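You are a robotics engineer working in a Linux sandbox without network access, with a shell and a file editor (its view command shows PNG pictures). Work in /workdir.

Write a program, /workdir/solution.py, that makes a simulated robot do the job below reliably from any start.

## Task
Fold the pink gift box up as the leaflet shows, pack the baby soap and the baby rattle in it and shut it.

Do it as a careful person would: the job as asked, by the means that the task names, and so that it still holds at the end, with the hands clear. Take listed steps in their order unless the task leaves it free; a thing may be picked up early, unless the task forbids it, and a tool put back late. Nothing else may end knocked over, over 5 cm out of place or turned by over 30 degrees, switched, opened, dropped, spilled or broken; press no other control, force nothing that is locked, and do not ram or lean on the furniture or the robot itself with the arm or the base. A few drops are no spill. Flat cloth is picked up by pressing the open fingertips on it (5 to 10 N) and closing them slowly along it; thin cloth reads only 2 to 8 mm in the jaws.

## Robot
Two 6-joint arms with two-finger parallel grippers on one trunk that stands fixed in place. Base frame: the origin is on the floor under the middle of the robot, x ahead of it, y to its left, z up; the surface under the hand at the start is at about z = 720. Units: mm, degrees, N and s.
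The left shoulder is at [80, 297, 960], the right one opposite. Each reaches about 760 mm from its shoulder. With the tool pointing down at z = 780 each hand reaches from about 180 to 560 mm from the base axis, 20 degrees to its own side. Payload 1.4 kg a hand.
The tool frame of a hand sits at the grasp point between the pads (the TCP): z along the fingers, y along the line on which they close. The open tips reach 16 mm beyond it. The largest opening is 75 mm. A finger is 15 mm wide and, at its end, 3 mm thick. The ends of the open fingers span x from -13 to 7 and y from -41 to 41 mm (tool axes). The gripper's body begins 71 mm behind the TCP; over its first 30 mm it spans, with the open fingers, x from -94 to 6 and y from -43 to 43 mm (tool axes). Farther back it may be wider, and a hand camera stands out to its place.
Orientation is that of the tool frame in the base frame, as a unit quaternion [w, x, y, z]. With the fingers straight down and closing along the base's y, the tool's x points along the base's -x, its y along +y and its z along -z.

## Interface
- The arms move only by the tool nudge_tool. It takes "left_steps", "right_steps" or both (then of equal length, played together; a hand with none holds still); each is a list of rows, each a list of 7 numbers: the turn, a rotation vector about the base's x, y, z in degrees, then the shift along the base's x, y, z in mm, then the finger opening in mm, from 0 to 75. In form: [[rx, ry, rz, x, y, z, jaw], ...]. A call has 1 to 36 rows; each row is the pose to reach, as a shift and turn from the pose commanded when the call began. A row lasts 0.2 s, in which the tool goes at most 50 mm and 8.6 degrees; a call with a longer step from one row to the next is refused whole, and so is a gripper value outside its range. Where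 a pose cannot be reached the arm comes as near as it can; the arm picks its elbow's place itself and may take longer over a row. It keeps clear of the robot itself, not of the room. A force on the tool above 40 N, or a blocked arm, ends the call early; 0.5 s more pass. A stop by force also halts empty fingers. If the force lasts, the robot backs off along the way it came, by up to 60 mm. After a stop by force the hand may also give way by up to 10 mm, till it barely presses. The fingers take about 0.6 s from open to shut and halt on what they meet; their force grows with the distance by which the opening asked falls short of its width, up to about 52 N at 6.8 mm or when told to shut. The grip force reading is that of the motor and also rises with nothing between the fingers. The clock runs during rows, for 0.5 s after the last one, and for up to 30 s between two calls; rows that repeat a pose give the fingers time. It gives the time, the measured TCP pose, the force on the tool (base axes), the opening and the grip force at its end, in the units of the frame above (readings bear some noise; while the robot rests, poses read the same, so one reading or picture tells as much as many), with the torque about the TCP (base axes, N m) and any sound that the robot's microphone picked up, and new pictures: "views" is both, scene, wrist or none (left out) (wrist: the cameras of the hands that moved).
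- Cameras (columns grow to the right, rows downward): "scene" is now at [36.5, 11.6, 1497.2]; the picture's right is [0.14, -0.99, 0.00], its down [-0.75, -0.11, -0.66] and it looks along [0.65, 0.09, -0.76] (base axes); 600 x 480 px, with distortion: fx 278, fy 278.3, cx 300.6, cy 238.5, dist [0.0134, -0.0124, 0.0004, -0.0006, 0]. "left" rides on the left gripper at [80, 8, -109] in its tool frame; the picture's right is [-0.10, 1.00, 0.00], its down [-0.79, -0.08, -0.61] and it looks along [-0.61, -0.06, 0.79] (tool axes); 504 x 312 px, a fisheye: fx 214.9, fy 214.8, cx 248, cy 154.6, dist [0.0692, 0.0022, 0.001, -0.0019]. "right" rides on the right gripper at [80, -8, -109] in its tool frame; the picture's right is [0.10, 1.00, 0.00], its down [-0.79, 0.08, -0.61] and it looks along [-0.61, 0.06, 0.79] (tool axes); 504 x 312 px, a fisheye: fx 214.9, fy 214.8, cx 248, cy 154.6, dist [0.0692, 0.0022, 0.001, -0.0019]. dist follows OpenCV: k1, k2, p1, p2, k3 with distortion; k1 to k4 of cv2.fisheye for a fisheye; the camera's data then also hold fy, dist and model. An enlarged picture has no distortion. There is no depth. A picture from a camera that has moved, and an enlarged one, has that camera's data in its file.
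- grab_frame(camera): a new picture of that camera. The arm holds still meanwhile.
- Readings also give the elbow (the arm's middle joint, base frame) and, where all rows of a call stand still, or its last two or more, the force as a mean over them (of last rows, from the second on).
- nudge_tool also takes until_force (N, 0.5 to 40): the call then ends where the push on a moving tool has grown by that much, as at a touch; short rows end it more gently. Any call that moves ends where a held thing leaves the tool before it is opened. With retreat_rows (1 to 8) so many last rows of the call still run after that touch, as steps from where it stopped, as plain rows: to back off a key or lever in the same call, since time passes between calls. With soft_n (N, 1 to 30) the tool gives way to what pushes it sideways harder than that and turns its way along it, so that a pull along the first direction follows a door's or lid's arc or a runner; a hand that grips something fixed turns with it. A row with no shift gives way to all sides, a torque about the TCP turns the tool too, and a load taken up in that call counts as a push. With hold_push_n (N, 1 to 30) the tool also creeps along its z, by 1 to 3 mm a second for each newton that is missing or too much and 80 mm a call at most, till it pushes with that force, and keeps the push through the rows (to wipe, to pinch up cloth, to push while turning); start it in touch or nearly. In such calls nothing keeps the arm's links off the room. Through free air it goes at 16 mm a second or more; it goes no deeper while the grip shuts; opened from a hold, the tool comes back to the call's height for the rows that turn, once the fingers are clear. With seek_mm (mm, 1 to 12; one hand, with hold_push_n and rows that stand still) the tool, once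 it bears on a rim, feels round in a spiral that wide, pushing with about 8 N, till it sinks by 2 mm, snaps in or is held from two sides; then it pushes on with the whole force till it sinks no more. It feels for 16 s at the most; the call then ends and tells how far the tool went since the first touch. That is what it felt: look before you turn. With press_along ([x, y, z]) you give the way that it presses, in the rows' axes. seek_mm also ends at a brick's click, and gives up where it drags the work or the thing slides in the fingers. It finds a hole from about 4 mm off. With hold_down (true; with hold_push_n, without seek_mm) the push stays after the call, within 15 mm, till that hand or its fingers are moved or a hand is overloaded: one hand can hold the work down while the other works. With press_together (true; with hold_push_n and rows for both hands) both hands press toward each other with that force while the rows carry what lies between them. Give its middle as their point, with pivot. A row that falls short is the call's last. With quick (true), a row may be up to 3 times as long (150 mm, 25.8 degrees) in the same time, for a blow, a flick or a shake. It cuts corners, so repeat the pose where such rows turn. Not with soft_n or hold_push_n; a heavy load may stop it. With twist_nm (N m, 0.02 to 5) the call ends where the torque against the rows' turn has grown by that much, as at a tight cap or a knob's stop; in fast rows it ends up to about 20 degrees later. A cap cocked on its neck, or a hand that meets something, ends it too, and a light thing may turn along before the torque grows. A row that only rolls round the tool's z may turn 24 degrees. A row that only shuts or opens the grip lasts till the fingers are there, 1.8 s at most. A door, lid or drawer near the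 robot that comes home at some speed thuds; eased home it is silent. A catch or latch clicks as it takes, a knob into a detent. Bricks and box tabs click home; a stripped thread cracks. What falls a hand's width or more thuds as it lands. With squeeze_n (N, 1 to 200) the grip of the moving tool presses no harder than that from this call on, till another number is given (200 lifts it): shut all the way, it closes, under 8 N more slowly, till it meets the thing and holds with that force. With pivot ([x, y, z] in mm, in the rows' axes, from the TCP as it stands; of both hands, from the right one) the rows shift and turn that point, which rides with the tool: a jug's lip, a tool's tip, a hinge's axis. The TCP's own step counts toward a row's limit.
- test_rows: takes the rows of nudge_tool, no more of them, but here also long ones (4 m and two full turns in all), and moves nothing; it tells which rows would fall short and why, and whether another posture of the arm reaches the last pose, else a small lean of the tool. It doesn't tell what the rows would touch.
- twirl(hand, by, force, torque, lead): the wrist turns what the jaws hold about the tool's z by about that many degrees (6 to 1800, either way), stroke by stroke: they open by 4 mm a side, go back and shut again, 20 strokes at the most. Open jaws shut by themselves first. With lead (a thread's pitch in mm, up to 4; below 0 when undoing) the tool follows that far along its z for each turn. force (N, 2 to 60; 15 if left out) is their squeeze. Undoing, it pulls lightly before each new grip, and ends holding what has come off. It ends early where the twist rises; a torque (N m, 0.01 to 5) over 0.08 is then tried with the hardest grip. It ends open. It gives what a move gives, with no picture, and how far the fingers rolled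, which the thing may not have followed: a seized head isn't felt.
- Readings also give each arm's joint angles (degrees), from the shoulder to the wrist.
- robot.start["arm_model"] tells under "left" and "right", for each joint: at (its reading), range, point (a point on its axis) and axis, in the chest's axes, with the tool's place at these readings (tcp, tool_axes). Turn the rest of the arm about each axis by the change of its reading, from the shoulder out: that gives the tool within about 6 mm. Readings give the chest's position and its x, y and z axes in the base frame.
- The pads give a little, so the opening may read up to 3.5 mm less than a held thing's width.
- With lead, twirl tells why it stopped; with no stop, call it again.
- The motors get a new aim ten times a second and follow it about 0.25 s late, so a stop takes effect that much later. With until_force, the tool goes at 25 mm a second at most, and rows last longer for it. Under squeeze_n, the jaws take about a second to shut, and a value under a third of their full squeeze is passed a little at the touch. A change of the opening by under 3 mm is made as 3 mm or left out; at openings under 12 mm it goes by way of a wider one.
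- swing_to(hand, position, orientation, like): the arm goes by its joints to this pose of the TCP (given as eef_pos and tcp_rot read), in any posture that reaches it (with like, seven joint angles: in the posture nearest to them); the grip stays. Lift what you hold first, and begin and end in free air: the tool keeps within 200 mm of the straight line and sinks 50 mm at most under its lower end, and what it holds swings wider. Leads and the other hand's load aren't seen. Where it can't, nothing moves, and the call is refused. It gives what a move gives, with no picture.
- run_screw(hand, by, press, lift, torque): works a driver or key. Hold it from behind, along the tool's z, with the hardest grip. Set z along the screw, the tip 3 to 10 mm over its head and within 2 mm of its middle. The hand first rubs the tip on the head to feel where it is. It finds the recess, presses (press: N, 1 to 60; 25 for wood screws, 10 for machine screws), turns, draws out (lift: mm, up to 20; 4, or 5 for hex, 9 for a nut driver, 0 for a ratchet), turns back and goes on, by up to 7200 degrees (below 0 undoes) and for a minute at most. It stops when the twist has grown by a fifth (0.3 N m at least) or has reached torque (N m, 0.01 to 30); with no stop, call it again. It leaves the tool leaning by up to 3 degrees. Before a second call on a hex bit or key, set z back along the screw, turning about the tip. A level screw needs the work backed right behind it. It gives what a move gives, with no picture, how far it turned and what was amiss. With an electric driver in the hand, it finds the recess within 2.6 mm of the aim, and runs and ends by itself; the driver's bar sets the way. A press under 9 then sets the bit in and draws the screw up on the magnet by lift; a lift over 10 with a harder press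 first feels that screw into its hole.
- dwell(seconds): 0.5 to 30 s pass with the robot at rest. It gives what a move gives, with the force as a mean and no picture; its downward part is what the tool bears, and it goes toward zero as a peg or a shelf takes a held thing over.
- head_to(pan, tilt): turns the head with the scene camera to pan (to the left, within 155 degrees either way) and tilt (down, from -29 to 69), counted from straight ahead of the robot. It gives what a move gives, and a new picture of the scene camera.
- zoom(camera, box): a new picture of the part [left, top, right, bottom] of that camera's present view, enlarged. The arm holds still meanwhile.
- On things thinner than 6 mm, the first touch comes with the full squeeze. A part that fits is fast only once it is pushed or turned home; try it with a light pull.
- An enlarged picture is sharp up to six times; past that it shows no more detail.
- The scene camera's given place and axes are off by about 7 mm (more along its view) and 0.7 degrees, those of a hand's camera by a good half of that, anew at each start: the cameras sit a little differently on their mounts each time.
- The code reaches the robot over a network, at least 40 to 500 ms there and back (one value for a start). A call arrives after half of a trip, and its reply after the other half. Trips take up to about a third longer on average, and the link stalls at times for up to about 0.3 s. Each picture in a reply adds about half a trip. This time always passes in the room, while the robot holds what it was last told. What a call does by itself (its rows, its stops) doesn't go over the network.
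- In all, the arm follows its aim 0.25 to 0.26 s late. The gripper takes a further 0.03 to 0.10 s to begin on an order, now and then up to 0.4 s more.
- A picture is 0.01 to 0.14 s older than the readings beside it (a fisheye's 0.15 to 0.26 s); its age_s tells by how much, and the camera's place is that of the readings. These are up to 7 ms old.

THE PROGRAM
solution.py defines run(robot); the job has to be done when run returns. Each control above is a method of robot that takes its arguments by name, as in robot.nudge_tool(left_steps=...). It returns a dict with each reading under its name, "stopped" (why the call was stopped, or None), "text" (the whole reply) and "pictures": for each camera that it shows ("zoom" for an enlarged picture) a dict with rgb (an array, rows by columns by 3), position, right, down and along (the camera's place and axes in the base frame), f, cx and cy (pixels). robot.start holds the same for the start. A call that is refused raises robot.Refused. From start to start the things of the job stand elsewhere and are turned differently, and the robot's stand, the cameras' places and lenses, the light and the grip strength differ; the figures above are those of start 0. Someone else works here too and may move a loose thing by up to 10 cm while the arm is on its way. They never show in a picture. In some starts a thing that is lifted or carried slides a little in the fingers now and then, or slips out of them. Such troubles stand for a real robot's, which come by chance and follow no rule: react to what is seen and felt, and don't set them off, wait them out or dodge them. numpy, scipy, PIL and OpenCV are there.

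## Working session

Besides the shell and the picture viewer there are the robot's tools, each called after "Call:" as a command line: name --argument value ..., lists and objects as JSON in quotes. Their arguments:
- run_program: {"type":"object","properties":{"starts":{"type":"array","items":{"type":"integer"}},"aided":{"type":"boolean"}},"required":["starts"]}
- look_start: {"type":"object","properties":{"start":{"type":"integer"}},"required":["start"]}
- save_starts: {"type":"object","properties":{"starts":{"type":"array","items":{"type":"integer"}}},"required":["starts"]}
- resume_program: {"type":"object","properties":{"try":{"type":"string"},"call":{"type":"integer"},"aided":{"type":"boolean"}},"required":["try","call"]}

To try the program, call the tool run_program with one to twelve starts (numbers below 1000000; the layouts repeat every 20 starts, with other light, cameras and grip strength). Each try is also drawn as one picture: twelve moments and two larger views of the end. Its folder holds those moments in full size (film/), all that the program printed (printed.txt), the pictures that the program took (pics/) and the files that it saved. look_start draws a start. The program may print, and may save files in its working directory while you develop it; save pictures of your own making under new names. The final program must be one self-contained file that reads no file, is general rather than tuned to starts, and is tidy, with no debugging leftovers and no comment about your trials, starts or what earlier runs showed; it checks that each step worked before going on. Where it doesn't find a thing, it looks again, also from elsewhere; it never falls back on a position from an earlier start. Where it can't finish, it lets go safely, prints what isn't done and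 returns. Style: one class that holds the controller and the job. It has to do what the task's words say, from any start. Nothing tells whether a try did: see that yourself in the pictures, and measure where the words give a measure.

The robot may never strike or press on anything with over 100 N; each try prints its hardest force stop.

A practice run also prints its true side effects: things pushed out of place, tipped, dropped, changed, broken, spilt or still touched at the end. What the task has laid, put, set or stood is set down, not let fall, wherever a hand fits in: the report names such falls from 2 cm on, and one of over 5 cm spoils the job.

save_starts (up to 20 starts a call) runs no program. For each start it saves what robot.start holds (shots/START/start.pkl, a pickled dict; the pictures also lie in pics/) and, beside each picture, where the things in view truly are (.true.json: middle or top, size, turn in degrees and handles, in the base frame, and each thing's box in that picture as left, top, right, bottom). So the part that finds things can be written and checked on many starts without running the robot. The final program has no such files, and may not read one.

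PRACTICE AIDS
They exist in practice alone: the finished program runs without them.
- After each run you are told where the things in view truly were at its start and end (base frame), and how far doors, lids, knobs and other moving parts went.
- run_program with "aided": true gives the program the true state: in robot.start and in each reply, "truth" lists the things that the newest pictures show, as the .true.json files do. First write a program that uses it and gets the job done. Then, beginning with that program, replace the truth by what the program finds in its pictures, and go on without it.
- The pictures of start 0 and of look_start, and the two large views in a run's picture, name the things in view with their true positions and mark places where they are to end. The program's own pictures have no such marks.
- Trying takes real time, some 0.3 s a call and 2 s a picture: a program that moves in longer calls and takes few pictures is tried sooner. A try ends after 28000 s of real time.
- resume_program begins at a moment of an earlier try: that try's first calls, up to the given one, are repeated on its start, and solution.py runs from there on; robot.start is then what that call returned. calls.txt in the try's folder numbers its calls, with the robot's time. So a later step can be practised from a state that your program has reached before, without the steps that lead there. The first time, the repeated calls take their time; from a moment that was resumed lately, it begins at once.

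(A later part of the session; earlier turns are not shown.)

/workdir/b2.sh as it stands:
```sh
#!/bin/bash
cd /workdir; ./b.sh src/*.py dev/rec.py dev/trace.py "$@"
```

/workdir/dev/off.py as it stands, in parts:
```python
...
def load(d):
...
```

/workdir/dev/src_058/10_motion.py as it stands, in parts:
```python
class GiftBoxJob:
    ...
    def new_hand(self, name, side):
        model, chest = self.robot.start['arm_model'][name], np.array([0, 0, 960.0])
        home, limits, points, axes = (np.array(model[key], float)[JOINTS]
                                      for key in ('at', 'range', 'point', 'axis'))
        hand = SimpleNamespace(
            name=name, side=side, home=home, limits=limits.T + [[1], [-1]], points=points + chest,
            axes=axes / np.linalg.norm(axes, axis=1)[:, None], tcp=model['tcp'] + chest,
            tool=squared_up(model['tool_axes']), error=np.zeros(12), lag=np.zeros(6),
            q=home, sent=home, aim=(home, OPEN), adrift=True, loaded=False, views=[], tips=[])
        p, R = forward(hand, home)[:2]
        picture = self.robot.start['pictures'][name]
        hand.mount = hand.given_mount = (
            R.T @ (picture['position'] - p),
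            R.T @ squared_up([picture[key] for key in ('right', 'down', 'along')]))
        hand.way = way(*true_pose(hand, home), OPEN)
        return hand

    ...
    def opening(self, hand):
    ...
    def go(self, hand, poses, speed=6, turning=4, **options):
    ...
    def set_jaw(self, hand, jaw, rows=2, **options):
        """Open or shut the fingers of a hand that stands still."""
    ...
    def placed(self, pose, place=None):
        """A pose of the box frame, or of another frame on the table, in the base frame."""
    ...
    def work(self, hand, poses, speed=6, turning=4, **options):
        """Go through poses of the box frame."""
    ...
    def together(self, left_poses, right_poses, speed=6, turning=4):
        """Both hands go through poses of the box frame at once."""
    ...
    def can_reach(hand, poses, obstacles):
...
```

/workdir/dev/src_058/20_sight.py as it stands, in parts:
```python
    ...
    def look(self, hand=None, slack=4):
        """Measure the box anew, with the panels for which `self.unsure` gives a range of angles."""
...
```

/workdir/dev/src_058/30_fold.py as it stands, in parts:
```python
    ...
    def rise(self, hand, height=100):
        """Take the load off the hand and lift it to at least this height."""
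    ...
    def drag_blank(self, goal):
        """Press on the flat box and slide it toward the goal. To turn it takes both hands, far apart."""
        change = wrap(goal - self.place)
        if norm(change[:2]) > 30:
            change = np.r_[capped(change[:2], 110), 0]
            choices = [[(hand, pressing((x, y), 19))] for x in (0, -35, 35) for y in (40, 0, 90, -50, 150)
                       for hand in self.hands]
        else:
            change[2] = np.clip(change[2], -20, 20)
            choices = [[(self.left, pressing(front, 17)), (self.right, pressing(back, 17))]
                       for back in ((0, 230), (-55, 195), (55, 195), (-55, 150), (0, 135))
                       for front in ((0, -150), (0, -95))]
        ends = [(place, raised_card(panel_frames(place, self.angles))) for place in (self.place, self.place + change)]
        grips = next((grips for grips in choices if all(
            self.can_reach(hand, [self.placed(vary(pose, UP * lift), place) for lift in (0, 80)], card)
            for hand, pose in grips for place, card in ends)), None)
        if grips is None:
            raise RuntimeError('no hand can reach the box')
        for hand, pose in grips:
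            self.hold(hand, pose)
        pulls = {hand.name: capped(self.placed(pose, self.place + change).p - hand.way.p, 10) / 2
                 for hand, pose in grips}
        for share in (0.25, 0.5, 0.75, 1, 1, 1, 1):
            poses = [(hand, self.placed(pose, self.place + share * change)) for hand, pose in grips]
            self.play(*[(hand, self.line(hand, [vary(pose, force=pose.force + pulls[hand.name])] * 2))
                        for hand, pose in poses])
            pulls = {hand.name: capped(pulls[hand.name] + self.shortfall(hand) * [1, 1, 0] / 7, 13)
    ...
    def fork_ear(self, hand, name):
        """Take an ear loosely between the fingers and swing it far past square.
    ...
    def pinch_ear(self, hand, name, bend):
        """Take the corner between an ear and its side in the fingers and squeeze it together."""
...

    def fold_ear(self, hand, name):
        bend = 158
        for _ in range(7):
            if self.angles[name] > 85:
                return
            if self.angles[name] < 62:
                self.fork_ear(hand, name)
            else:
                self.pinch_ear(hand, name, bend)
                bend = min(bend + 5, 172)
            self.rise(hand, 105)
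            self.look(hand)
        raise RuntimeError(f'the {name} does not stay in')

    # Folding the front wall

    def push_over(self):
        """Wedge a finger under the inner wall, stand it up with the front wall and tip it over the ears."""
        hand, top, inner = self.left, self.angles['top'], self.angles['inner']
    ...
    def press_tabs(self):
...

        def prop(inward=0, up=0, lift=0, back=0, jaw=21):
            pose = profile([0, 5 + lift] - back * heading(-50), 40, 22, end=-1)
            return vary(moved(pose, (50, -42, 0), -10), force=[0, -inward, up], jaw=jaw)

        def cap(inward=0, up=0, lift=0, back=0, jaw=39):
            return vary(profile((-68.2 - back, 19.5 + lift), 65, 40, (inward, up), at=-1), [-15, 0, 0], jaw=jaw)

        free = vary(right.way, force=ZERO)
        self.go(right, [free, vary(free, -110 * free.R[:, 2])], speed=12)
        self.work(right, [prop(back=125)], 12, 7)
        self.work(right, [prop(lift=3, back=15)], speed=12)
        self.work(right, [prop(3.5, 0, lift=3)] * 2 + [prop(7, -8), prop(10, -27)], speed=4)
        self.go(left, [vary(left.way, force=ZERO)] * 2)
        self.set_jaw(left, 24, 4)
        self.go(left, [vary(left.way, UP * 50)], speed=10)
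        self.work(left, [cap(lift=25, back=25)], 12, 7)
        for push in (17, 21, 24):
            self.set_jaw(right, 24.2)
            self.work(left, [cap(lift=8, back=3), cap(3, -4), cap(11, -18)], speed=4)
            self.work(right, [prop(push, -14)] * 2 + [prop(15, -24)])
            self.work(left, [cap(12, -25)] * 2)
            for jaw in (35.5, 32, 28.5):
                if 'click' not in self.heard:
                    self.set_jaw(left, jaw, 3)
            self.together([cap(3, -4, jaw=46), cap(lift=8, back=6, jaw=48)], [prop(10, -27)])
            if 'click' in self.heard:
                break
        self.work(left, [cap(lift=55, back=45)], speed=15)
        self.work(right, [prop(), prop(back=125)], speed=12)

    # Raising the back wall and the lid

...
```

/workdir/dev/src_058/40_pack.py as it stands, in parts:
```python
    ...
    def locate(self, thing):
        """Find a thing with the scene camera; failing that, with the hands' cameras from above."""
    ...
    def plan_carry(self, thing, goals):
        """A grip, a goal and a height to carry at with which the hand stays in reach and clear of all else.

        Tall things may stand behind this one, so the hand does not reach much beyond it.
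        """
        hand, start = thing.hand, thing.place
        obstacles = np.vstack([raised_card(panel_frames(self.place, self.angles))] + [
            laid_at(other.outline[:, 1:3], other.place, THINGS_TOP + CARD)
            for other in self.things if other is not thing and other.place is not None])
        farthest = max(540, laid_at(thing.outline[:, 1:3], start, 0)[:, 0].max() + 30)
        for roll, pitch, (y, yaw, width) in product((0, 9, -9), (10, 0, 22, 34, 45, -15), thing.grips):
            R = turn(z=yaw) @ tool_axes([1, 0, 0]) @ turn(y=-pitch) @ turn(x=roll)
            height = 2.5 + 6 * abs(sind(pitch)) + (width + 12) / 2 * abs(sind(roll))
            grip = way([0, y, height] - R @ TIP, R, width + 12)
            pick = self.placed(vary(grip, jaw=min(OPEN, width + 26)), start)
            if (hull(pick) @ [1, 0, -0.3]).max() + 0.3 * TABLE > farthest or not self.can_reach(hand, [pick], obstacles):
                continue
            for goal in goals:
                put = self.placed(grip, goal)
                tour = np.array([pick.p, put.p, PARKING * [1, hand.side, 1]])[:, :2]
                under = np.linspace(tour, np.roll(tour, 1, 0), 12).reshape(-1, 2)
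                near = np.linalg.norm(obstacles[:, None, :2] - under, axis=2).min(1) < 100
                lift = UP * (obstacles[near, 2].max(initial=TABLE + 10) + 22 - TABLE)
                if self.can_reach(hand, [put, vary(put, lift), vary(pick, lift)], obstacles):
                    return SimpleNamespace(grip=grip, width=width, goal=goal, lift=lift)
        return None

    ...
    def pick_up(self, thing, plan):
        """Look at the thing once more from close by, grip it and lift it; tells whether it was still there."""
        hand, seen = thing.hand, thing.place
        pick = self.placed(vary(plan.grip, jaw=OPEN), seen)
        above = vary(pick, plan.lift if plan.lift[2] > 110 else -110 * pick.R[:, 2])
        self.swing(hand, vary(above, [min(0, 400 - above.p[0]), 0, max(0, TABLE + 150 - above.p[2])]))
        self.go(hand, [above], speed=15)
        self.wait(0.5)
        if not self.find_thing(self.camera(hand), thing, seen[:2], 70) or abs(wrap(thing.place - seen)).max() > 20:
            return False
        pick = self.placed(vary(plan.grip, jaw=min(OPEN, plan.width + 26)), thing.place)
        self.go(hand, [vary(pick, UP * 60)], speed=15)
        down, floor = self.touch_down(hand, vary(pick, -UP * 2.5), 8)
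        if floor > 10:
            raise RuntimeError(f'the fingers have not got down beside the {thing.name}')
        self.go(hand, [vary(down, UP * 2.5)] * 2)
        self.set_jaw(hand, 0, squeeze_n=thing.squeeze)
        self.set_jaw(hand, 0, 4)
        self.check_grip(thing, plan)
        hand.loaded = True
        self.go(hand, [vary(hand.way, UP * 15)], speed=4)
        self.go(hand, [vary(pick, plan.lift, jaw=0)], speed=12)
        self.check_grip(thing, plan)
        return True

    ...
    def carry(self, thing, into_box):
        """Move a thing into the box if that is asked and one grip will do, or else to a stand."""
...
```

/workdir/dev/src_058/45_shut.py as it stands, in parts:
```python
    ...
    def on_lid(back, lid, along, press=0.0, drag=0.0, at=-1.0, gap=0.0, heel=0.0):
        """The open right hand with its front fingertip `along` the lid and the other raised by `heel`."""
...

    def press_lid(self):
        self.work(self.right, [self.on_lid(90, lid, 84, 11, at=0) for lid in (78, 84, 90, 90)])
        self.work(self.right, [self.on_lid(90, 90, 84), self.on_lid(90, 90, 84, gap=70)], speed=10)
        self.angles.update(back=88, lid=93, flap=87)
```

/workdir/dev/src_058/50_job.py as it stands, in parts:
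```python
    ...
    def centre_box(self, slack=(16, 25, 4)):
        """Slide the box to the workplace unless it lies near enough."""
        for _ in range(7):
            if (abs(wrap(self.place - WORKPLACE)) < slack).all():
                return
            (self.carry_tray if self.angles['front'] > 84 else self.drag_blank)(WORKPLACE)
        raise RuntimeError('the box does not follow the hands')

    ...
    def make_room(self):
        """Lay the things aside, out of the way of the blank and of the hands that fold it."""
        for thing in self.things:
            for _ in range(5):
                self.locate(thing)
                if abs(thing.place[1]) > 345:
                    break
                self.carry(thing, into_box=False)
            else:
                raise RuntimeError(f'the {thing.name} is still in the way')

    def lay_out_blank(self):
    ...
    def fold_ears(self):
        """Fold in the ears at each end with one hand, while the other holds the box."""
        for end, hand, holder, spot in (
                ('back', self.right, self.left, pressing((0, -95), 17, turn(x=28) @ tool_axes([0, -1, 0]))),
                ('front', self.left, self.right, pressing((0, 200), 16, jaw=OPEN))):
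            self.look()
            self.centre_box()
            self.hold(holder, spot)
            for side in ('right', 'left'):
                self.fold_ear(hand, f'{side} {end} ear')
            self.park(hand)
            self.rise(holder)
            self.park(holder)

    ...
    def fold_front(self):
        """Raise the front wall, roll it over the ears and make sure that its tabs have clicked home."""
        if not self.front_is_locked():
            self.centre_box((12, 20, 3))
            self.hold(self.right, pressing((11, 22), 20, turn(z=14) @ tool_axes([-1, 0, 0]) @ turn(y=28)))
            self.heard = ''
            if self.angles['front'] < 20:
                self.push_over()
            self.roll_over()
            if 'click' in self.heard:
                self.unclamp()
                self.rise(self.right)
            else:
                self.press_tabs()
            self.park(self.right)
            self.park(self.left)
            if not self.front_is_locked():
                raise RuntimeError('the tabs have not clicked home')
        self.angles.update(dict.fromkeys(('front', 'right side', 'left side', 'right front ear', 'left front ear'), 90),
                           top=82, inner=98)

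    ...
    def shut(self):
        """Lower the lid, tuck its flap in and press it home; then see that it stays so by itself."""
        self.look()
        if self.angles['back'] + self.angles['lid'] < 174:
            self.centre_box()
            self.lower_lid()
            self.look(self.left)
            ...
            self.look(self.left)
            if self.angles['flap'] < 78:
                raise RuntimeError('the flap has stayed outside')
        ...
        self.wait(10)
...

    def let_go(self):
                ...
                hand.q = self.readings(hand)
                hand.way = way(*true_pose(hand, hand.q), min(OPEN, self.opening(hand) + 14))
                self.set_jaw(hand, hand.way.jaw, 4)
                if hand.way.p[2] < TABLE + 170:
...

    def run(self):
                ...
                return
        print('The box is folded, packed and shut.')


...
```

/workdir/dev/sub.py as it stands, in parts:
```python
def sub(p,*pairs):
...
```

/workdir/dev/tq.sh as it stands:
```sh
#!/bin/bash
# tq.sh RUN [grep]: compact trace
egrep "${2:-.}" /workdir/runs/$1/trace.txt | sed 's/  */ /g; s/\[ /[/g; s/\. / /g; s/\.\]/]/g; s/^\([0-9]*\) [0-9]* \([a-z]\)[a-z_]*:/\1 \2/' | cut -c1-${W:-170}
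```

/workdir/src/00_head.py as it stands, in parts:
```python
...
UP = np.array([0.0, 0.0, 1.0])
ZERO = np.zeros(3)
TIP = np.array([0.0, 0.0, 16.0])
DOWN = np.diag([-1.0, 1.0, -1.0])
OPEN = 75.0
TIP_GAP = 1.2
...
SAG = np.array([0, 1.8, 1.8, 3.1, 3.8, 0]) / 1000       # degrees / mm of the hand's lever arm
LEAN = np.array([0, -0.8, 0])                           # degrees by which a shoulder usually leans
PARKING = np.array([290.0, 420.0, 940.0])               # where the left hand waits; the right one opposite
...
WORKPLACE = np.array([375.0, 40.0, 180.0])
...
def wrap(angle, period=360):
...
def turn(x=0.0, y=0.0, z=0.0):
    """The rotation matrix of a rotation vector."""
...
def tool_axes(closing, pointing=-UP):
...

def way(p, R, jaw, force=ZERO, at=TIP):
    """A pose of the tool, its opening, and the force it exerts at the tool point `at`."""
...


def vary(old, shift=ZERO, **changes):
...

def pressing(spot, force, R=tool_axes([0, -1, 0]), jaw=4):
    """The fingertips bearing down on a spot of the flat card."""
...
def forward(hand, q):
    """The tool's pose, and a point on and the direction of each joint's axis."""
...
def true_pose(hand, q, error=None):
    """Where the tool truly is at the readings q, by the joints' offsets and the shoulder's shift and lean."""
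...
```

```bash
cd /workdir; W=170 dev/tq.sh 059_start28 | awk '$1>=533 && $1<=626' | egrep "^[0-9]+ (p1|r116|TROUBLE|LOOK front)" | cut -c1-160
```

```text
533 p1186 r [48 -64 15][51 -51 3] j17 g0 F[2 12 28] [373 44 179] inner=116.1 top=63.7 
534 p1187 l [-14 -68 16][-14 -50 54] j42 g12 F[4 -12 22] [373 44 178] 
535 p1188 r [47 -64 17][50 -51 4] j17 g0 F[0 16 24] [373 44 178] 
536 p1189 l [-14 -67 17][-14 -49 55] j42 g12 F[2 -12 27] [373 44 178] 
537 p1192 l [-14 -68 17][-14 -50 55] j41 g31 F[3 -13 31] [373 44 178] inner=115.2 top=64.6 
538 p1192 l [-15 -68 19][-15 -50 55] j39 g41 F[3 -14 32] [374 44 178] 1 inner=114.7 back=-0.8 
539 p1192 l [-15 -67 19][-14 -50 55] j39 g41 F[3 -13 33] [374 44 178] 1 
540 p1193 l [-14 -75 22][-14 -54 66] j48 g0 F[1 0 -3] r [47 -66 16][50 -52 4] j17 g0 F[1 11 27] [374 44 178] inner=116.4 top=63.4 back=0 
541 p1186 r [47 -66 16][50 -52 4] j17 g0 F[2 11 27] [374 44 178] inner=117.7 top=61.9 
542 p1187 l [-13 -69 17][-14 -51 55] j41 g13 F[3 -12 23] [374 44 178] front=90.4 
543 p1188 r [46 -66 17][49 -53 5] j17 g0 F[2 17 26] [374 44 178] 
544 p1189 l [-14 -68 17][-14 -50 56] j42 g15 F[5 -15 31] [374 45 178] 
545 p1192 l [-13 -68 16][-13 -50 55] j42 g28 F[6 -15 33] [374 44 178] inner=116.9 top=62.8 
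546 p1192 l [-14 -68 17][-14 -50 55] j41 g38 F[5 -16 33] [374 44 178] inner=116.4 
547 p1192 l [-14 -68 18][-14 -50 55] j41 g38 F[4 -16 34] [374 44 178] top=63.7 
548 p1193 l [-16 -69 2][-15 -45 50] j53 g3 F[1 -1 1] r [47 -65 14][49 -51 2] j17 g0 F[0 3 4] [374 45 178] 
548 TROUBLE RuntimeError('stopped in row 5 (left hand): the force on the tool passed its limit at 40 N (the readings are from after the stop); the commanded pos
567 LOOK front_is_locked:1551 [0, 1] err [1.2 -1.9 -0.1] front=56(52) top=4(37) inner=106(75) eBR=87(82) 
605 r1160 l [-37 -69 16][-37 -46 16] j22 g2 F[0 -2 4] [377 39 179] inner=108.6 eFR=89.6 top=54.6 front=89.4 eFL=89.6 
606 r1161 l [-37 -69 15][-37 -46 15] j22 g2 F[-5 1 -5] [377 39 179] 
607 r1162 l [-37 -68 15][-37 -58 15] j8 g39 F[-4 1 0] [377 39 179] inner=120.2 top=59.3 front=90.5 
608 r1163 l [-37 -68 16][-37 -59 16] j8 g40 F[-3 3 14] [377 39 179] 
609 p1177 r [-5 71 99][0 72 99] j3 g0 F[1 -1 -3] [377 39 179] inner=119.7 top=59.8 
610 p1178 r [63 22 113][67 39 99] j21 g0 F[-3 -1 -2] [377 39 179] 
611 p1179 r [51 -45 31][55 -28 17] j21 g0 F[3 3 2] [377 40 180] 
612 p1180 r [47 -62 17][50 -46 3] j20 g0 F[-1 11 28] [377 41 179] 
613 p1181 l [-37 -70 16][-37 -61 16] j8 g40 F[1 1 1] [377 41 179] 
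614 p1182 l [-37 -79 22][-36 -54 22] j24 g0 F[-3 2 -1] [377 41 179] inner=118.4 
615 p1183 l [-38 -79 72][-38 -54 72] j24 g0 F[0 0 -2] [377 41 179] 
616 p1184 l [-13 -97 38][-14 -78 73] j39 g0 F[0 0 1] [377 41 179] 
617 p1186 r [47 -63 17][50 -46 2] j22 g0 F[0 11 28] [377 42 179] inner=119.3 
618 p1187 l [-12 -69 16][-12 -51 54] j41 g12 F[4 -10 21] [377 42 179] inner=108.1 top=72.1 front=90 sR=88.4 
619 p1188 r [46 -64 18][49 -48 5] j20 g0 F[4 20 27] [377 42 179] inner=98.3 top=82.1 click, click
620 p1189 l [-12 -69 15][-12 -51 54] j42 g15 F[1 -13 27] [377 42 179] 
621 p1193 l [-15 -77 19][-15 -56 64] j49 g0 F[1 1 -1] r [47 -64 18][50 -48 4] j20 g0 F[2 13 28] [377 42 179] inner=97.3 top=83.1 sR=88.9 
622 p1196 l [-16 -112 71][-16 -95 107] j39 g0 F[0 1 -2] [377 42 179] 
623 p1197 r [57 20 115][60 36 101] j21 g0 F[-3 -3 -2] [377 44 178] top=81.6 front=89.5 
```

```bash
cd /workdir; cat dev/sub.py; cat dev/dry3.py; cat dev/stub.py; for s in 20 22 25 26 28 30 32; do echo -n "$s: "; grep -E "LOOK (fold_back|shut|pack|fold_up)" runs/059_start$s/trace.txt | grep -oP "(flap|back|lid|wL|wR)=-?\d+\(-?\d+\)" | tr '\n' ' ' | cut -c1-330; echo;  grep -oP "flap=[\d.]+ " runs/059_start$s/trace.txt | tr '\n' ' ' | sed 's/flap=//g; s/  / /g'; echo; done
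```

```text
def sub(p,*pairs):
    s=open(p).read()
    for a,b in pairs:
        if isinstance(a,tuple): i=s.index(a[0]); a=s[i:s.index(a[1],i)] if a[1] else s[i:]
        assert a in s,(p,a); s=s.replace(a,b)
    open(p,'w').write(s)
# kinematic dry run of the whole job on a layout: readings follow commands, looks are scripted
import pickle,sys,numpy as np,os,json,glob
G={'__name__':'x'}; exec(compile(open('/workdir/solution.py').read(),'solution.py','exec'),G); globals().update(G)
st=int(sys.argv[1]); os.makedirs(f'/tmp/dry{st}',exist_ok=True); os.chdir(f'/tmp/dry{st}')
S=pickle.load(open(f'/workdir/shots/{st}/start.pkl','rb')); T={}
for f in glob.glob(f'/workdir/shots/{st}/pics/*.true.json'):
    d=json.load(open(f)); d=d if isinstance(d,list) else d.get('things',d)
    for t in d: T[t['name']]=t
place=np.array([*T['pink gift box']['centre'][:2],T['pink gift box']['yaw']%360])
class Fake:
    Refused=KeyError
    def __init__(s): s.start=dict(S); s.t=0; s.jaw={'left':75,'right':75}
    def __getattr__(s,k):
        def f(**kw):
            r=dict(S,pictures={},stopped=None,text='')
            s.t+=.5+.2*len(kw.get('left_steps') or kw.get('right_steps') or [])+kw.get('seconds',0); r['time_s']=s.t
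            for h in JOB[0].hands:
                r[h.name+'_joint angles']=np.insert(h.q,2,0)
                if h.name+'_steps' in kw: s.jaw[h.name]=kw[h.name+'_steps'][-1][6]
                r[h.name+'_opening']=s.jaw[h.name]
            if kw.get('squeeze_n')==24: r['heard']='click'
            return r
        return f
JOB=[]
def cs(s):
    JOB.append(s); s.place=place; s.park(s.left); s.park(s.right); s.robot.true['place']=place
    for th,o in zip(s.things,(17.5,27)):
        t=T[th.name]; th.true=np.r_[laid_at(np.array([0,o]),(*t['centre'][:2],t['yaw']),0)[:2],t['yaw']]
def look(s,hand=None,slack=4):
    for n,(a,b) in s.unsure.items():
        if 'ear' in n: s.angles[n]=(88 if s.angles[n]>60 else 74 if s.angles[n]>-8 or 'left' in n else 25) if b>50 else -38
        elif a==78: s.angles[n]=90
        elif s.unsure is ROLLED: pass
        elif s.unsure is RAISED: s.angles.update(back=43,lid=6)
        elif n=='flap' and (a,b) in((10,80),(0,110)): pass
        elif n=='back' and b<70: s.angles[n]=15 if b==45 else 43
        elif n=='lid' and b<30: s.angles[n]=6
        elif n in('back','lid') or (a,b)==(40,110): pass
        else: s.angles[n]=min(b,88.5 if n!='flap' else 60,s.angles[n]+(12 if n=='inner' else 24))
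    s.unsure={}
def locate(s,th):
    if th.place is None: th.place=th.true
def stands(s,thing):
    offset = (thing.outline[:, 2].min() + thing.outline[:, 2].max()) / 2
    return [(*laid_at(np.array([0, -offset]), (400,390*thing.hand.side, yaw), 0)[:2], yaw) for yaw in (90, -90, 60, 120, -60, -120, 30, 150, -30, -150, 0, 180)]
J=GiftBoxJob
J.calibrate_scene=cs; J.calibrate=lambda s,n:0; J.look=look; J.locate=locate; J.stands=stands; J.camera=lambda s,h=None:SimpleNamespace(hand=h)
J.find_thing=staticmethod(lambda *a:True); J.check_grip=lambda *a:0
if len(sys.argv)>2: exec(open(sys.argv[2]).read())
r=Fake(); G['run'](r); print('ok',st,r.t); os.system("egrep -h 'PLAN|TROUBLE' trace.txt")
exec(open('/workdir/dev/clear.py').read())
GiftBoxJob.check_pin=lambda s:0
_pt=GiftBoxJob.press_tabs
def pt(s): _pt(s); s.heard+='click, click'
GiftBoxJob.press_tabs=pt
20: wR=23(24) wR=46(46) wR=63(64) wR=93(93) wL=5(5) wL=30(29) wL=48(47) wL=67(67) wL=96(95) flap=25(26) flap=46(46) flap=62(62) back=41(44) lid=5(1) lid=5(1) lid=5(1) lid=5(1) lid=5(1) flap=59(62) flap=98(99) 

0.9 59 26.2 95.5 46.5 106.9 61.5 60.1 54.8 61.6 74.3 91 110.5 111.7 113.5 99.4 87.4 
22: wR=23(24) wR=45(44) wR=64(65) wR=91(91) wL=25(24) wL=47(46) wL=66(66) wL=95(95) flap=24(25) flap=46(47) flap=61(62) back=40(43) lid=6(1) lid=5(1) lid=6(1) lid=6(1) lid=6(1) flap=58(61) flap=96(98) 

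1 56.7 25.3 26 96.5 47 107.4 61.5 60.6 55.5 61.6 76.2 92.3 111.9 113.8 116 98.6 90.5 
25: wR=-1(0) wR=22(24) wR=46(46) wR=65(66) wR=93(94) wL=27(26) wL=47(46) wL=68(68) wL=96(96) flap=26(27) flap=47(48) flap=64(63) back=41(44) lid=6(1) lid=6(1) lid=6(1) lid=6(0) lid=6(0) flap=59(63) lid=74(79) flap=93(94) 

0.9 54.3 26.6 96.1 48.2 108.8 63.4 61.8 54.8 63.5 73.8 91.2 109.5 112.5 113.6 94.7 87.4 
26: wR=24(25) wR=47(47) wR=63(64) wR=93(93) wL=26(25) wL=45(45) wL=67(67) wL=97(97) flap=24(26) flap=47(47) flap=62(62) back=40(44) lid=6(1) lid=6(1) lid=6(1) lid=6(1) lid=6(1) flap=60(62) flap=97(99) 

0.7 58.7 26 95.3 47.1 107.3 62.4 61.3 56 62.5 75.6 90.1 110.5 113 115.6 99.4 87.4 
28: wR=24(25) wR=46(46) wR=64(65) wR=91(92) wL=27(26) wL=46(45) wL=65(66) wL=95(94) flap=25(26) flap=44(44) flap=64(63) back=41(43) lid=12(8) lid=12(8) lid=12(8) lid=12(8) lid=12(8) flap=59(62) flap=96(100) 

0.8 58.8 25.9 92.1 44.5 108.6 63.2 62.3 51.3 61.8 75.3 91.8 110.3 113.4 117.8 99.5 90.8 89.4 
30: wR=22(24) wR=46(47) wR=62(63) wR=90(91) wL=26(26) wL=46(45) wL=65(65) wL=95(94) flap=23(26) flap=46(47) flap=63(63) back=40(44) lid=5(1) lid=5(1) lid=5(1) lid=5(1) lid=5(1) lid=5(1) flap=60(63) lid=74(78) flap=82(95) 

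53.1 25.7 96 46.8 107.8 62.8 61.4 54.1 62.9 75.5 90.3 109.1 110.8 112.6 97 94.7 86.7 
32: wR=22(23) wR=46(46) wR=62(63) wR=91(92) wL=25(25) wL=46(45) wL=66(66) wL=95(95) flap=25(26) flap=47(47) flap=63(63) back=40(44) lid=6(1) lid=5(1) lid=5(1) lid=5(1) lid=6(1) flap=60(63) flap=97(99) 

0.9 55.6 25.5 96.4 47 107.7 62.7 61.9 54.6 62.8 74.7 90 109.5 112.9 114.4 99.5 90.5 88.8 
```

```bash
cd /workdir; cat > dev/ed1.py <<'EOF'
from sub import sub
sub('/workdir/src/30_fold.py',
 (("        free = vary(right.way, force=ZERO)\n", "    # Raising the back wall"), '''        free = vary(right.way, force=ZERO)
        self.go(right, [free, vary(free, -110 * free.R[:, 2])], speed=12)
        self.work(right, [prop(back=125)], 12, 7)
        self.work(right, [prop(lift=3, back=15)], speed=12)
        self.work(right, [prop(3.5, 0, lift=3)] * 2 + [prop(6, -8), prop(8, -21)], speed=4)
        self.go(left, [vary(left.way, force=ZERO)] * 2)
        self.set_jaw(left, 24, 4)
        self.go(left, [vary(left.way, UP * 50)], speed=10)
        self.work(left, [cap(lift=25, back=25)], 12, 7)
        self.work(left, [cap(lift=8, back=3), cap(3, -4), cap(11, -18)], speed=4)
        strokes = [(right, prop(16, -14)), (left, cap(12, -23)), (left, cap(12, -23, jaw=35.5)),
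                   (right, prop(16, -14, jaw=14)), (left, cap(10, -20)), (right, prop(5, -16, jaw=14)),
                   (right, prop(5, -16, jaw=23))]
        for hand, pose in strokes * 3:
            if 'click' not in self.heard:
                self.work(hand, [pose] * 3)
        self.together([cap(3, -14)] * 2, [prop(jaw=right.way.jaw)] * 2)
        self.work(right, [prop(back=3, jaw=6), prop(back=14, jaw=6)], speed=4)
        self.work(right, [prop(back=125, jaw=6)], speed=12)
        self.work(left, [cap(), cap(), cap(lift=8, back=6, jaw=44), cap(lift=55, back=45, jaw=44)], speed=12)

'''),
 ('''            choices = [[(self.left, pressing(front, 17)), (self.right, pressing(back, 17))]
                       for back in ((0, 230), (-55, 195), (55, 195), (-55, 150), (0, 135))
                       for front in ((0, -150), (0, -95))]
''','''            fronts = [pressing((0, -150), 17), pressing((0, -95), 17), pressing((0, -95), 17, LEANING)]
            choices = [[(self.left, front), (self.right, pressing(back, 17))]
                       for front in fronts[:3 * (self.angles['front'] < 5)] + [pressing((0, -10), 17, LEANING)]
                       for back in ((0, 230), (-55, 195), (55, 195), (-55, 150), (0, 135))]
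'''),
 ('''        if grips is None:
            raise RuntimeError('no hand can reach the box')
''','''        if grips is None:
            return
'''),
 (("    def fold_ear(self, hand, name):","    # Folding the front wall"),'''    def fold_ear(self, hand, name):
        """Swing an ear in, then pinch its crease till it stays square; swinging alone leaves it short of that."""
        bend = 161
        for _ in range(7):
            if self.angles[name] > 85.5:
                return
            most = 82 if self.angles[name] < 62 else 115
            if self.angles[name] < 62:
                self.fork_ear(hand, name)
            else:
                self.pinch_ear(hand, name, bend)
                bend = min(bend + 4, 172)
            self.rise(hand, 105)
            self.look(hand)
            self.angles[name] = min(self.angles[name], most)
        raise RuntimeError(f'the {name} does not stay in')

'''))
sub('/workdir/src/00_head.py',
 ("DOWN = np.diag([-1.0, 1.0, -1.0])\n","DOWN = np.diag([-1.0, 1.0, -1.0])\n"),
 ("def way(p, R, jaw","# How a hand stands on the card in the box frame: upright, or leaning away from the other hand.\nUPRIGHT = tool_axes([0, -1, 0])\nLEANING = turn(x=28) @ UPRIGHT\n\n\ndef way(p, R, jaw"),
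 ("R=tool_axes([0, -1, 0]), jaw=4","R=UPRIGHT, jaw=4"))
sub('/workdir/src/50_job.py',
 ("pressing((0, -95), 17, turn(x=28) @ tool_axes([0, -1, 0]))","pressing((0, -95), 17, LEANING)"),
 ('''        """Slide the box to the workplace unless it lies near enough."""
        for _ in range(7):
            if (abs(wrap(self.place - WORKPLACE)) < slack).all():
''','''        """Slide the box to the workplace unless it lies near enough; if it is hard to move, less near will do."""
        for leeway in (1, 1, 1, 1.2, 1.5, 2, 2.5, 2.5):
            if (abs(wrap(self.place - WORKPLACE)) < leeway * np.array(slack)).all():
'''),
 ("self.centre_box((12, 20, 3))","self.centre_box((12, 20, 4))"),
 ("if self.angles['flap'] < 78:","if self.angles['flap'] < 72:"),
 ('''            for _ in range(5):
                self.locate(thing)
                if abs(thing.place[1]) > 345:
                    break
                self.carry(thing, into_box=False)
            else:
                raise RuntimeError(f'the {thing.name} is still in the way')
''','''            for carried in range(6):
                self.locate(thing)
                if abs(thing.place[1]) > 345:
                    break
                if carried == 5:
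                    raise RuntimeError(f'the {thing.name} is still in the way')
                self.carry(thing, into_box=False)
'''),
 ('''                hand.way = way(*true_pose(hand, hand.q), min(OPEN, self.opening(hand) + 14))
''','''                grips = loaded or self.reply[hand.name + '_finger_force'] > 4
                hand.way = way(*true_pose(hand, hand.q), min(OPEN, self.opening(hand) + 14 * grips))
'''))
sub('/workdir/src/45_shut.py',
 (("    def press_lid(self):",None),'''    def press_lid(self):
        """Press the lid level, and once more after the back wall has settled against the wings."""
        for start in (78, 88):
            self.work(self.right, [self.on_lid(90, start, 84, 6, at=0), self.on_lid(90, 88, 84, 11, at=0)]
                      + [self.on_lid(87.5, 92.5, 84, 11, -2, at=0)] * 3)
            self.work(self.right, [self.on_lid(87.5, 92.5, 84), self.on_lid(87.5, 90, 84, gap=10)])
        self.work(self.right, [self.on_lid(87.5, 90, 84, gap=70)], speed=12)
        self.angles.update(back=88, lid=92, flap=87)

'''))
sub('/workdir/src/10_motion.py',
 ("        p, R = forward(hand, home)[:2]\n","        hand.limits[0, 2] = LEAST_ELBOW\n        p, R = forward(hand, home)[:2]\n"))
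sub('/workdir/src/00_head.py',
 ("LEAN = np.array(","LEAST_ELBOW = 22.0                                      # a straighter arm wavers\nLEAN = np.array("))
EOF
cd dev && python3 ed1.py; cd ..; python3 - <<'EOF'
import pickle
S=pickle.load(open('/workdir/shots/0/start.pkl','rb')); print(S['arm_model']['left']['range'], S['arm_model']['left']['at'])
EOF
cat dev/clear.py; ls shots
```

```text
[[-148.0, 173.0], [-88.0, 118.0], [0.0, 0.0], [2.0, 175.0], [-88.0, 88.0], [2.0, 178.0], [-118.0, 118.0]] [7.14, 26.1, 0.0, 83.25, 70.53, 90.72, 6.74]
# appended to dry2: clearance between the hands / arms, trunk margin and joint margins per step
import traceback,collections
def balls(h,q,jaw):
    p,R=true_pose(h,q); pts=forward(h,q)[2]; s=jaw/2; B=[]
    for sg in(1,-1): B+=[((0,sg*(s+2),12),5),((-10,sg*(s+4),-10),14),((-20,sg*(s+9),-35),22),((-60,sg*12,-52),22),((-84,sg*10,-60),12)]
    B+=[((x,y,-83),15) for x in(-8,-32,-56,-80) for y in(-31,0,31)]+[((-44,0,z),31) for z in(-110,-135)]+[((x,0,-118),10) for x in(10,30,50)]+[((85,0,-118),22)]
    out=[np.r_[p+R@np.array(c,float),r] for c,r in B]
    for a,b,r in((pts[2],pts[3],38),(pts[3],pts[4],38),(pts[4],p+R@[-44,0,-150],36)): out+=[np.r_[a+(b-a)*k,r] for k in np.linspace(0,1,7)]
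    return np.array(out)
REP=collections.OrderedDict()
oldplay=GiftBoxJob.play
def play(s,*paths,**o):
    w=[x for x in traceback.extract_stack() if x.filename=='solution.py' and x.name not in('work','go','play','swing','hover','run','wrapped','rise','park')][-1]
    key=w.name+':'+paths[0][0].name+str(sum(v>85 for k,v in s.angles.items() if 'ear' in k))
    P={h.name:p for h,p in paths}; e=REP.setdefault(key,dict(gap=999,trunk=999,joint=99,pitch=0))
    for k in range(max(map(len,P.values()))):
        B=[]
        for h in s.hands:
            q,pose=P[h.name][min(k,len(P[h.name])-1)] if h.name in P else (h.q,h.way)
            B.append(balls(h,q,pose.jaw))
            if h.name in P:
                low=B[-1][B[-1][:,2]-B[-1][:,3]<920]
                if len(low): e['trunk']=min(e['trunk'],round((low[:,0]-low[:,3]).min()-178))
                m=np.minimum(q-h.limits[0],h.limits[1]-q)
                if m.min()<e['joint']: e['joint']=round(m.min(),1); e['j']=h.name[0]+str(m.argmin())
        d=np.linalg.norm(B[0][:,None,:3]-B[1][None,:,:3],axis=2)-B[0][:,None,3]-B[1][None,:,3]
        e['gap']=min(e['gap'],round(d.min()))
    return oldplay(s,*paths,**o)
GiftBoxJob.play=play
import atexit
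atexit.register(lambda:[print(k,v) for k,v in REP.items()])
0
1
10
11
12
13
14
15
16
17
18
19
2
21
22
23
24
25
26
27
28
29
3
30
31
32
33
34
35
36
37
4
46
5
6
66
7
8
86
9
```

```bash
cd /workdir; cat > dev/ed1.py <<'EOF'
from sub import sub
sub('/workdir/src/40_pack.py',
 ('''                if self.can_reach(hand, [put, vary(put, lift), vary(pick, lift)], obstacles):
                    return SimpleNamespace(grip=grip, width=width, goal=goal, lift=lift)
''','''                above = vary(pick, lift if lift[2] > 110 else -110 * pick.R[:, 2], jaw=OPEN)
                stops = [put, vary(put, lift), vary(pick, lift), above, vary(pick, [8, 0, 0]), vary(pick, [8, 0, 60])]
                if self.can_reach(hand, stops, obstacles):
                    return SimpleNamespace(grip=grip, width=width, goal=goal, lift=lift, above=above)
'''),
 ('''        hand, seen = thing.hand, thing.place
        pick = self.placed(vary(plan.grip, jaw=OPEN), seen)
        above = vary(pick, plan.lift if plan.lift[2] > 110 else -110 * pick.R[:, 2])
''','''        hand, seen, above = thing.hand, thing.place, plan.above
'''))
EOF
cd dev && python3 ed1.py; cd ..; ./b2.sh dev/j3.py; for s in 0 1 2 3 4 5 6 7 8 9 10 11 12 13 14 15 16 17 18 19; do echo $s; done | xargs -P2 -I{} sh -c 'python3 dev/dry3.py {} /workdir/dev/stub.py > /tmp/dry_{}.txt 2>&1'; for s in 0 1 2 3 4 5 6 7 8 9 10 11 12 13 14 15 16 17 18 19; do egrep -v "'gap'" /tmp/dry_$s.txt | sed 's/array//g; s/  */ /g' | cut -c1-150 | egrep -v "PLAN baby (soap|rattle) None" | tr '\n' '|' | sed 's/PLAN baby //g; s/The box is folded, packed and shut./DONE/' | cut -c1-460; echo; done
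```

```text
4 soap (50, ([ 0. , -14.7, 19.3]), ([ -7.9, -7.9, -89.8]), ([382.5, 390. , 90. ]), ([ 0., 0., 32.]))|25 rattle (14, ([ 0. , -45.2, 19.3]), ([ -7.9, -7.9, -89.8]), ([ 369., -390., 90.]), ([ 0., 0., 32.]))|320 soap (50, ([ -2.5, -14.8, 24. ]), ([ -0.8, -14.9, -88.8]), ([410.6, 56.3, 358. ]), ([ 0. , 0. , 77.5]))|341 rattle (52, ([ 0. , 0. , 18.5]), ([ -0., -0., -125.]), ([334. , 12.4, 158. ]), ([ 0. , 0. , 192.5]))|DONE|ok 0 849.2999999999992|

4 soap (50, ([ 0. , -14.7, 19.3]), ([ -7.9, -7.9, -89.8]), ([382.5, 390. , 90. ]), ([ 0., 0., 32.]))|348 soap (50, ([ -2.5, -14.8, 24. ]), ([ -0.8, -14.9, -88.8]), ([410. , 57.5, 360. ]), ([ 0. , 0. , 77.5]))|369 rattle (14, ([ -0. , -50.8, 19.3]), ([ 7.9, -7.9, 89.8]), ([335., 60., 380.]), ([ 0. , 0. , 192.5]))|DONE|ok 1 910.7999999999994|

4 soap (50, ([ -0. , -20.3, 19.3]), ([ 7.9, -7.9, 89.8]), ([417.5, 390. , -90. ]), ([ 0., 0., 32.]))|25 rattle (14, ([ -0. , -50.8, 19.3]), ([ 7.9, -7.9, 89.8]), ([ 431., -390., -90.]), ([ 0., 0., 32.]))|356 soap (50, ([ 2.5, -20.2, 24. ]), ([14.9, -0.8, 90.3]), ([410. , 22.5, 180. ]), ([ 0. , 0. , 77.5]))|377 rattle (14, ([ -0. , -50.8, 19.3]), ([ 7.9, -7.9, 89.8]), ([335., 60., 380.]), ([ 0. , 0. , 192.5]))|DONE|ok 2 910.4999999999993|

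4 rattle (14, ([ -0. , -50.8, 19.3]), ([ 7.9, -7.9, 89.8]), ([ 431., -390., -90.]), ([ 0., 0., 32.]))|299 soap (50, ([ 2.5, -23.4, 24.2]), ([ 24.3, -10.3, 90.3]), ([410.3, 23.1, 181. ]), ([ 0. , 0. , 77.5]))|320 rattle (14, ([ -0. , -50.8, 19.3]), ([ 7.9, -7.9, 89.8]), ([334.7, 59.3, 381. ]), ([ 0. , 0. , 192.5]))|DONE|ok 3 820.6999999999995|

4 soap (50, ([ 0. , -14.7, 19.3]), ([ -7.9, -7.9, -89.8]), ([382.5, 390. , 90. ]), ([ 0., 0., 32.]))|335 soap (50, ([ -2.5, -14.8, 24. ]), ([ -0.8, -14.9, -88.8]), ([410. , 57.5, 360. ]), ([ 0. , 0. , 77.5]))|356 rattle (52, ([ 0. , 0. , 18.5]), ([ -0., -0., -125.]), ([335., 11., 160.]), ([ 0. , 0. , 192.5]))|DONE|ok 4 882.4999999999992|

4 soap (50, ([ 0. , -14.7, 19.3]), ([ -7.9, -7.9, -89.8]), ([382.5, 390. , 90. ]), ([ 0., 0., 32.]))|25 rattle (14, ([ -0. , -50.8, 19.3]), ([ 7.9, -7.9, 89.8]), ([ 431., -390., -90.]), ([ 0., 0., 32.]))|338 soap (50, ([ -2.5, -14.8, 24. ]), ([ -0.8, -14.9, -88.8]), ([410. , 57.5, 360. ]), ([ 0. , 0. , 77.5]))|359 rattle (14, ([ -0. , -50.8, 19.3]), ([ 7.9, -7.9, 89.8]), ([335., 60., 380.]), ([ 0. , 0. , 192.5]))|DONE|ok 5 878.4999999999993|

4 soap (50, ([ -0. , -20.3, 19.3]), ([ 7.9, -7.9, 89.8]), ([417.5, 390. , -90. ]), ([ 0., 0., 32.]))|348 soap (50, ([ 2.5, -20.2, 24. ]), ([14.9, -0.8, 90.3]), ([410. , 22.5, 180. ]), ([ 0. , 0. , 77.5]))|369 rattle (52, ([ 0. , 0. , 18.5]), ([ -0., -0., -125.]), ([335., 11., 160.]), ([ 0. , 0. , 192.5]))|DONE|ok 6 904.7999999999993|

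4 soap (50, ([ 0. , -14.7, 19.3]), ([ -7.9, -7.9, -89.8]), ([382.5, 390. , 90. ]), ([ 0., 0., 32.]))|25 rattle (14, ([ -0. , -50.8, 19.3]), ([ 7.9, -7.9, 89.8]), ([ 431., -390., -90.]), ([ 0., 0., 32.]))|338 soap (50, ([ -2.5, -14.8, 24. ]), ([ -0.8, -14.9, -88.8]), ([409.4, 58.7, 362. ]), ([ 0. , 0. , 77.5]))|359 rattle (14, ([ -0. , -50.8, 19.3]), ([ 7.9, -7.9, 89.8]), ([334.3, 58.6, 382. ]), ([ 0. , 0. , 192.5]))|DONE|ok 7 881.2999999999994|

4 soap (50, ([ 0. , -14.7, 19.3]), ([ -7.9, -7.9, -89.8]), ([382.5, 390. , 90. ]), ([ 0., 0., 32.]))|25 rattle (14, ([ 0. , -45.2, 19.3]), ([ -7.9, -7.9, -89.8]), ([ 369., -390., 90.]), ([ 0., 0., 32.]))|338 soap (50, ([ -2.5, -14.8, 24. ]), ([ -0.8, -14.9, -88.8]), ([410.3, 56.9, 359. ]), ([ 0. , 0. , 77.5]))|359 rattle (52, ([ 0. , 0. , 18.5]), ([ -0., -0., -125.]), ([334.5, 11.7, 159. ]), ([ 0. , 0. , 192.5]))|DONE|ok 8 887.299999999999|

4 soap (50, ([ -0. , -23.5, 19.6]), ([ 17.3, -17.3, 88.8]), ([417.5, 390. , -90. ]), ([ 0., 0., 32.]))|25 rattle (52, ([ 0. , 2.8, 19.3]), ([ -7.9, -7.9, -89.8]), ([ 369., -390., 90.]), ([ 0., 0., 32.]))|356 soap (50, ([ 2.5, -20.2, 24. ]), ([14.9, -0.8, 90.3]), ([410. , 22.5, 180. ]), ([ 0. , 0. , 77.5]))|377 rattle (52, ([ 0. , 0. , 18.5]), ([ -0., -0., -125.]), ([335., 11., 160.]), ([ 0. , 0. , 192.5]))|DONE|ok 9 910.6999999999992|

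4 soap (50, ([ -0. , -20.3, 19.3]), ([ 7.9, -7.9, 89.8]), ([417.5, 390. , -90. ]), ([ 0., 0., 32.]))|25 rattle (14, ([ 0. , -45.2, 19.3]), ([ -7.9, -7.9, -89.8]), ([ 369., -390., 90.]), ([ 0., 0., 32.]))|356 soap (50, ([ 2.5, -20.2, 24. ]), ([14.9, -0.8, 90.3]), ([410. , 22.5, 180. ]), ([ 0. , 0. , 77.5]))|377 rattle (52, ([ 0. , 0. , 18.5]), ([ -0., -0., -125.]), ([335., 11., 160.]), ([ 0. , 0. , 192.5]))|DONE|ok 10 911.4999999999992|

4 soap (50, ([ -0. , -23.5, 19.6]), ([ 17.3, -17.3, 88.8]), ([417.5, 390. , -90. ]), ([ 0., 0., 32.]))|317 soap (50, ([ 2.5, -20.2, 24. ]), ([14.9, -0.8, 90.3]), ([410. , 22.5, 180. ]), ([ 0. , 0. , 77.5]))|338 rattle (52, ([ 0. , 2.8, 19.3]), ([ -7.9, -7.9, -89.8]), ([ 369., -390., 90.]), ([ 0., 0., 32.]))|359 rattle (52, ([ 0. , 0. , 18.5]), ([ -0., -0., -125.]), ([335., 11., 160.]), ([ 0. , 0. , 192.5]))|DONE|ok 11 883.4999999999986|

4 soap (50, ([ 0. , -14.7, 19.3]), ([ -7.9, -7.9, -89.8]), ([382.5, 390. , 90. ]), ([ 0., 0., 32.]))|25 rattle (14, ([ 0. , -45.2, 19.3]), ([ -7.9, -7.9, -89.8]), ([ 369., -390., 90.]), ([ 0., 0., 32.]))|338 soap (50, ([ -2.5, -14.8, 24. ]), ([ -0.8, -14.9, -88.8]), ([410. , 57.5, 360. ]), ([ 0. , 0. , 77.5]))|359 rattle (52, ([ 0. , 0. , 18.5]), ([ -0., -0., -125.]), ([335., 11., 160.]), ([ 0. , 0. , 192.5]))|DONE|ok 12 883.299999999999|

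4 soap (50, ([ 0. , -8.6, 19.1]), ([-26.6, -26.6, -87.1]), ([382.5, 390. , 90. ]), ([ 0., 0., 32.]))|335 soap (50, ([ -2.5, -14.8, 24. ]), ([ -0.8, -14.9, -88.8]), ([410. , 57.5, 360. ]), ([ 0. , 0. , 77.5]))|356 rattle (52, ([ 3.4, 4.9, 19.6]), ([ -23.9, -12.5, -123.2]), ([ 369., -390., 90.]), ([ 0., 0., 32.]))|377 rattle (52, ([ 0. , 0. , 18.5]), ([ -0., -0., -125.]), ([335., 11., 160.]), ([ 0. , 0. , 192.5]))|DONE|ok 13 918.8999999999986|

4 soap (50, ([ 0. , -14.7, 19.3]), ([ -7.9, -7.9, -89.8]), ([382.5, 390. , 90. ]), ([ 0., 0., 32.]))|335 soap (50, ([ -2.5, -14.8, 24. ]), ([ -0.8, -14.9, -88.8]), ([410. , 57.5, 360. ]), ([ 0. , 0. , 77.5]))|356 rattle (52, ([-3.6, 0.8, 24.1]), ([ 3.5, -13.5, -54. ]), ([335., 11., 160.]), ([ 0. , 0. , 192.5]))|DONE|ok 14 888.0999999999991|

4 soap (50, ([ -0. , -20.3, 19.3]), ([ 7.9, -7.9, 89.8]), ([417.5, 390. , -90. ]), ([ 0., 0., 32.]))|25 rattle (52, ([-3.4, 4.9, 19.6]), ([-10.6, -20.3, -54.3]), ([ 369., -390., 90.]), ([ 0., 0., 32.]))|343 soap (50, ([ 2.5, -20.2, 24. ]), ([14.9, -0.8, 90.3]), ([410. , 22.5, 180. ]), ([ 0. , 0. , 77.5]))|364 rattle (52, ([ 0. , 0. , 18.5]), ([ -0., -0., -125.]), ([335., 11., 160.]), ([ 0. , 0. , 192.5]))|DONE|ok 15 892.5999999999991|

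4 rattle (14, ([ 0. , -45.2, 19.3]), ([ -7.9, -7.9, -89.8]), ([ 369., -390., 90.]), ([ 0., 0., 32.]))|317 soap (50, ([ 2.5, -20.2, 24. ]), ([14.9, -0.8, 90.3]), ([410. , 22.5, 180. ]), ([ 0. , 0. , 77.5]))|338 rattle (52, ([ 0. , 0. , 18.5]), ([ -0., -0., -125.]), ([335., 11., 160.]), ([ 0. , 0. , 192.5]))|DONE|ok 16 845.8999999999993|

4 soap (50, ([ -0. , -20.3, 19.3]), ([ 7.9, -7.9, 89.8]), ([417.5, 390. , -90. ]), ([ 0., 0., 32.]))|25 rattle (14, ([ 0. , -45.2, 19.3]), ([ -7.9, -7.9, -89.8]), ([ 369., -390., 90.]), ([ 0., 0., 32.]))|338 soap (50, ([ 2.5, -20.2, 24. ]), ([14.9, -0.8, 90.3]), ([410. , 22.5, 180. ]), ([ 0. , 0. , 77.5]))|359 rattle (52, ([ 0. , 0. , 18.5]), ([ -0., -0., -125.]), ([335., 11., 160.]), ([ 0. , 0. , 192.5]))|DONE|ok 17 883.4999999999991|

4 soap (50, ([ 0. , -14.7, 19.3]), ([ -7.9, -7.9, -89.8]), ([382.5, 390. , 90. ]), ([ 0., 0., 32.]))|335 soap (50, ([ -2.5, -14.8, 24. ]), ([ -0.8, -14.9, -88.8]), ([410. , 57.5, 360. ]), ([ 0. , 0. , 77.5]))|356 rattle (14, ([ -0. , -50.8, 19.3]), ([ 7.9, -7.9, 89.8]), ([335., 60., 380.]), ([ 0. , 0. , 192.5]))|DONE|ok 18 884.4999999999991|

4 soap (50, ([ 0. , -14.7, 19.3]), ([ -7.9, -7.9, -89.8]), ([382.5, 390. , 90. ]), ([ 0., 0., 32.]))|335 soap (50, ([ -2.5, -14.8, 24. ]), ([ -0.8, -14.9, -88.8]), ([410. , 57.5, 360. ]), ([ 0. , 0. , 77.5]))|356 rattle (14, ([ 0. , -48. , 18.5]), ([ 0., 0., 90.]), ([335., 60., 380.]), ([ 0. , 0. , 192.5]))|DONE|ok 19 896.6999999999992|
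```

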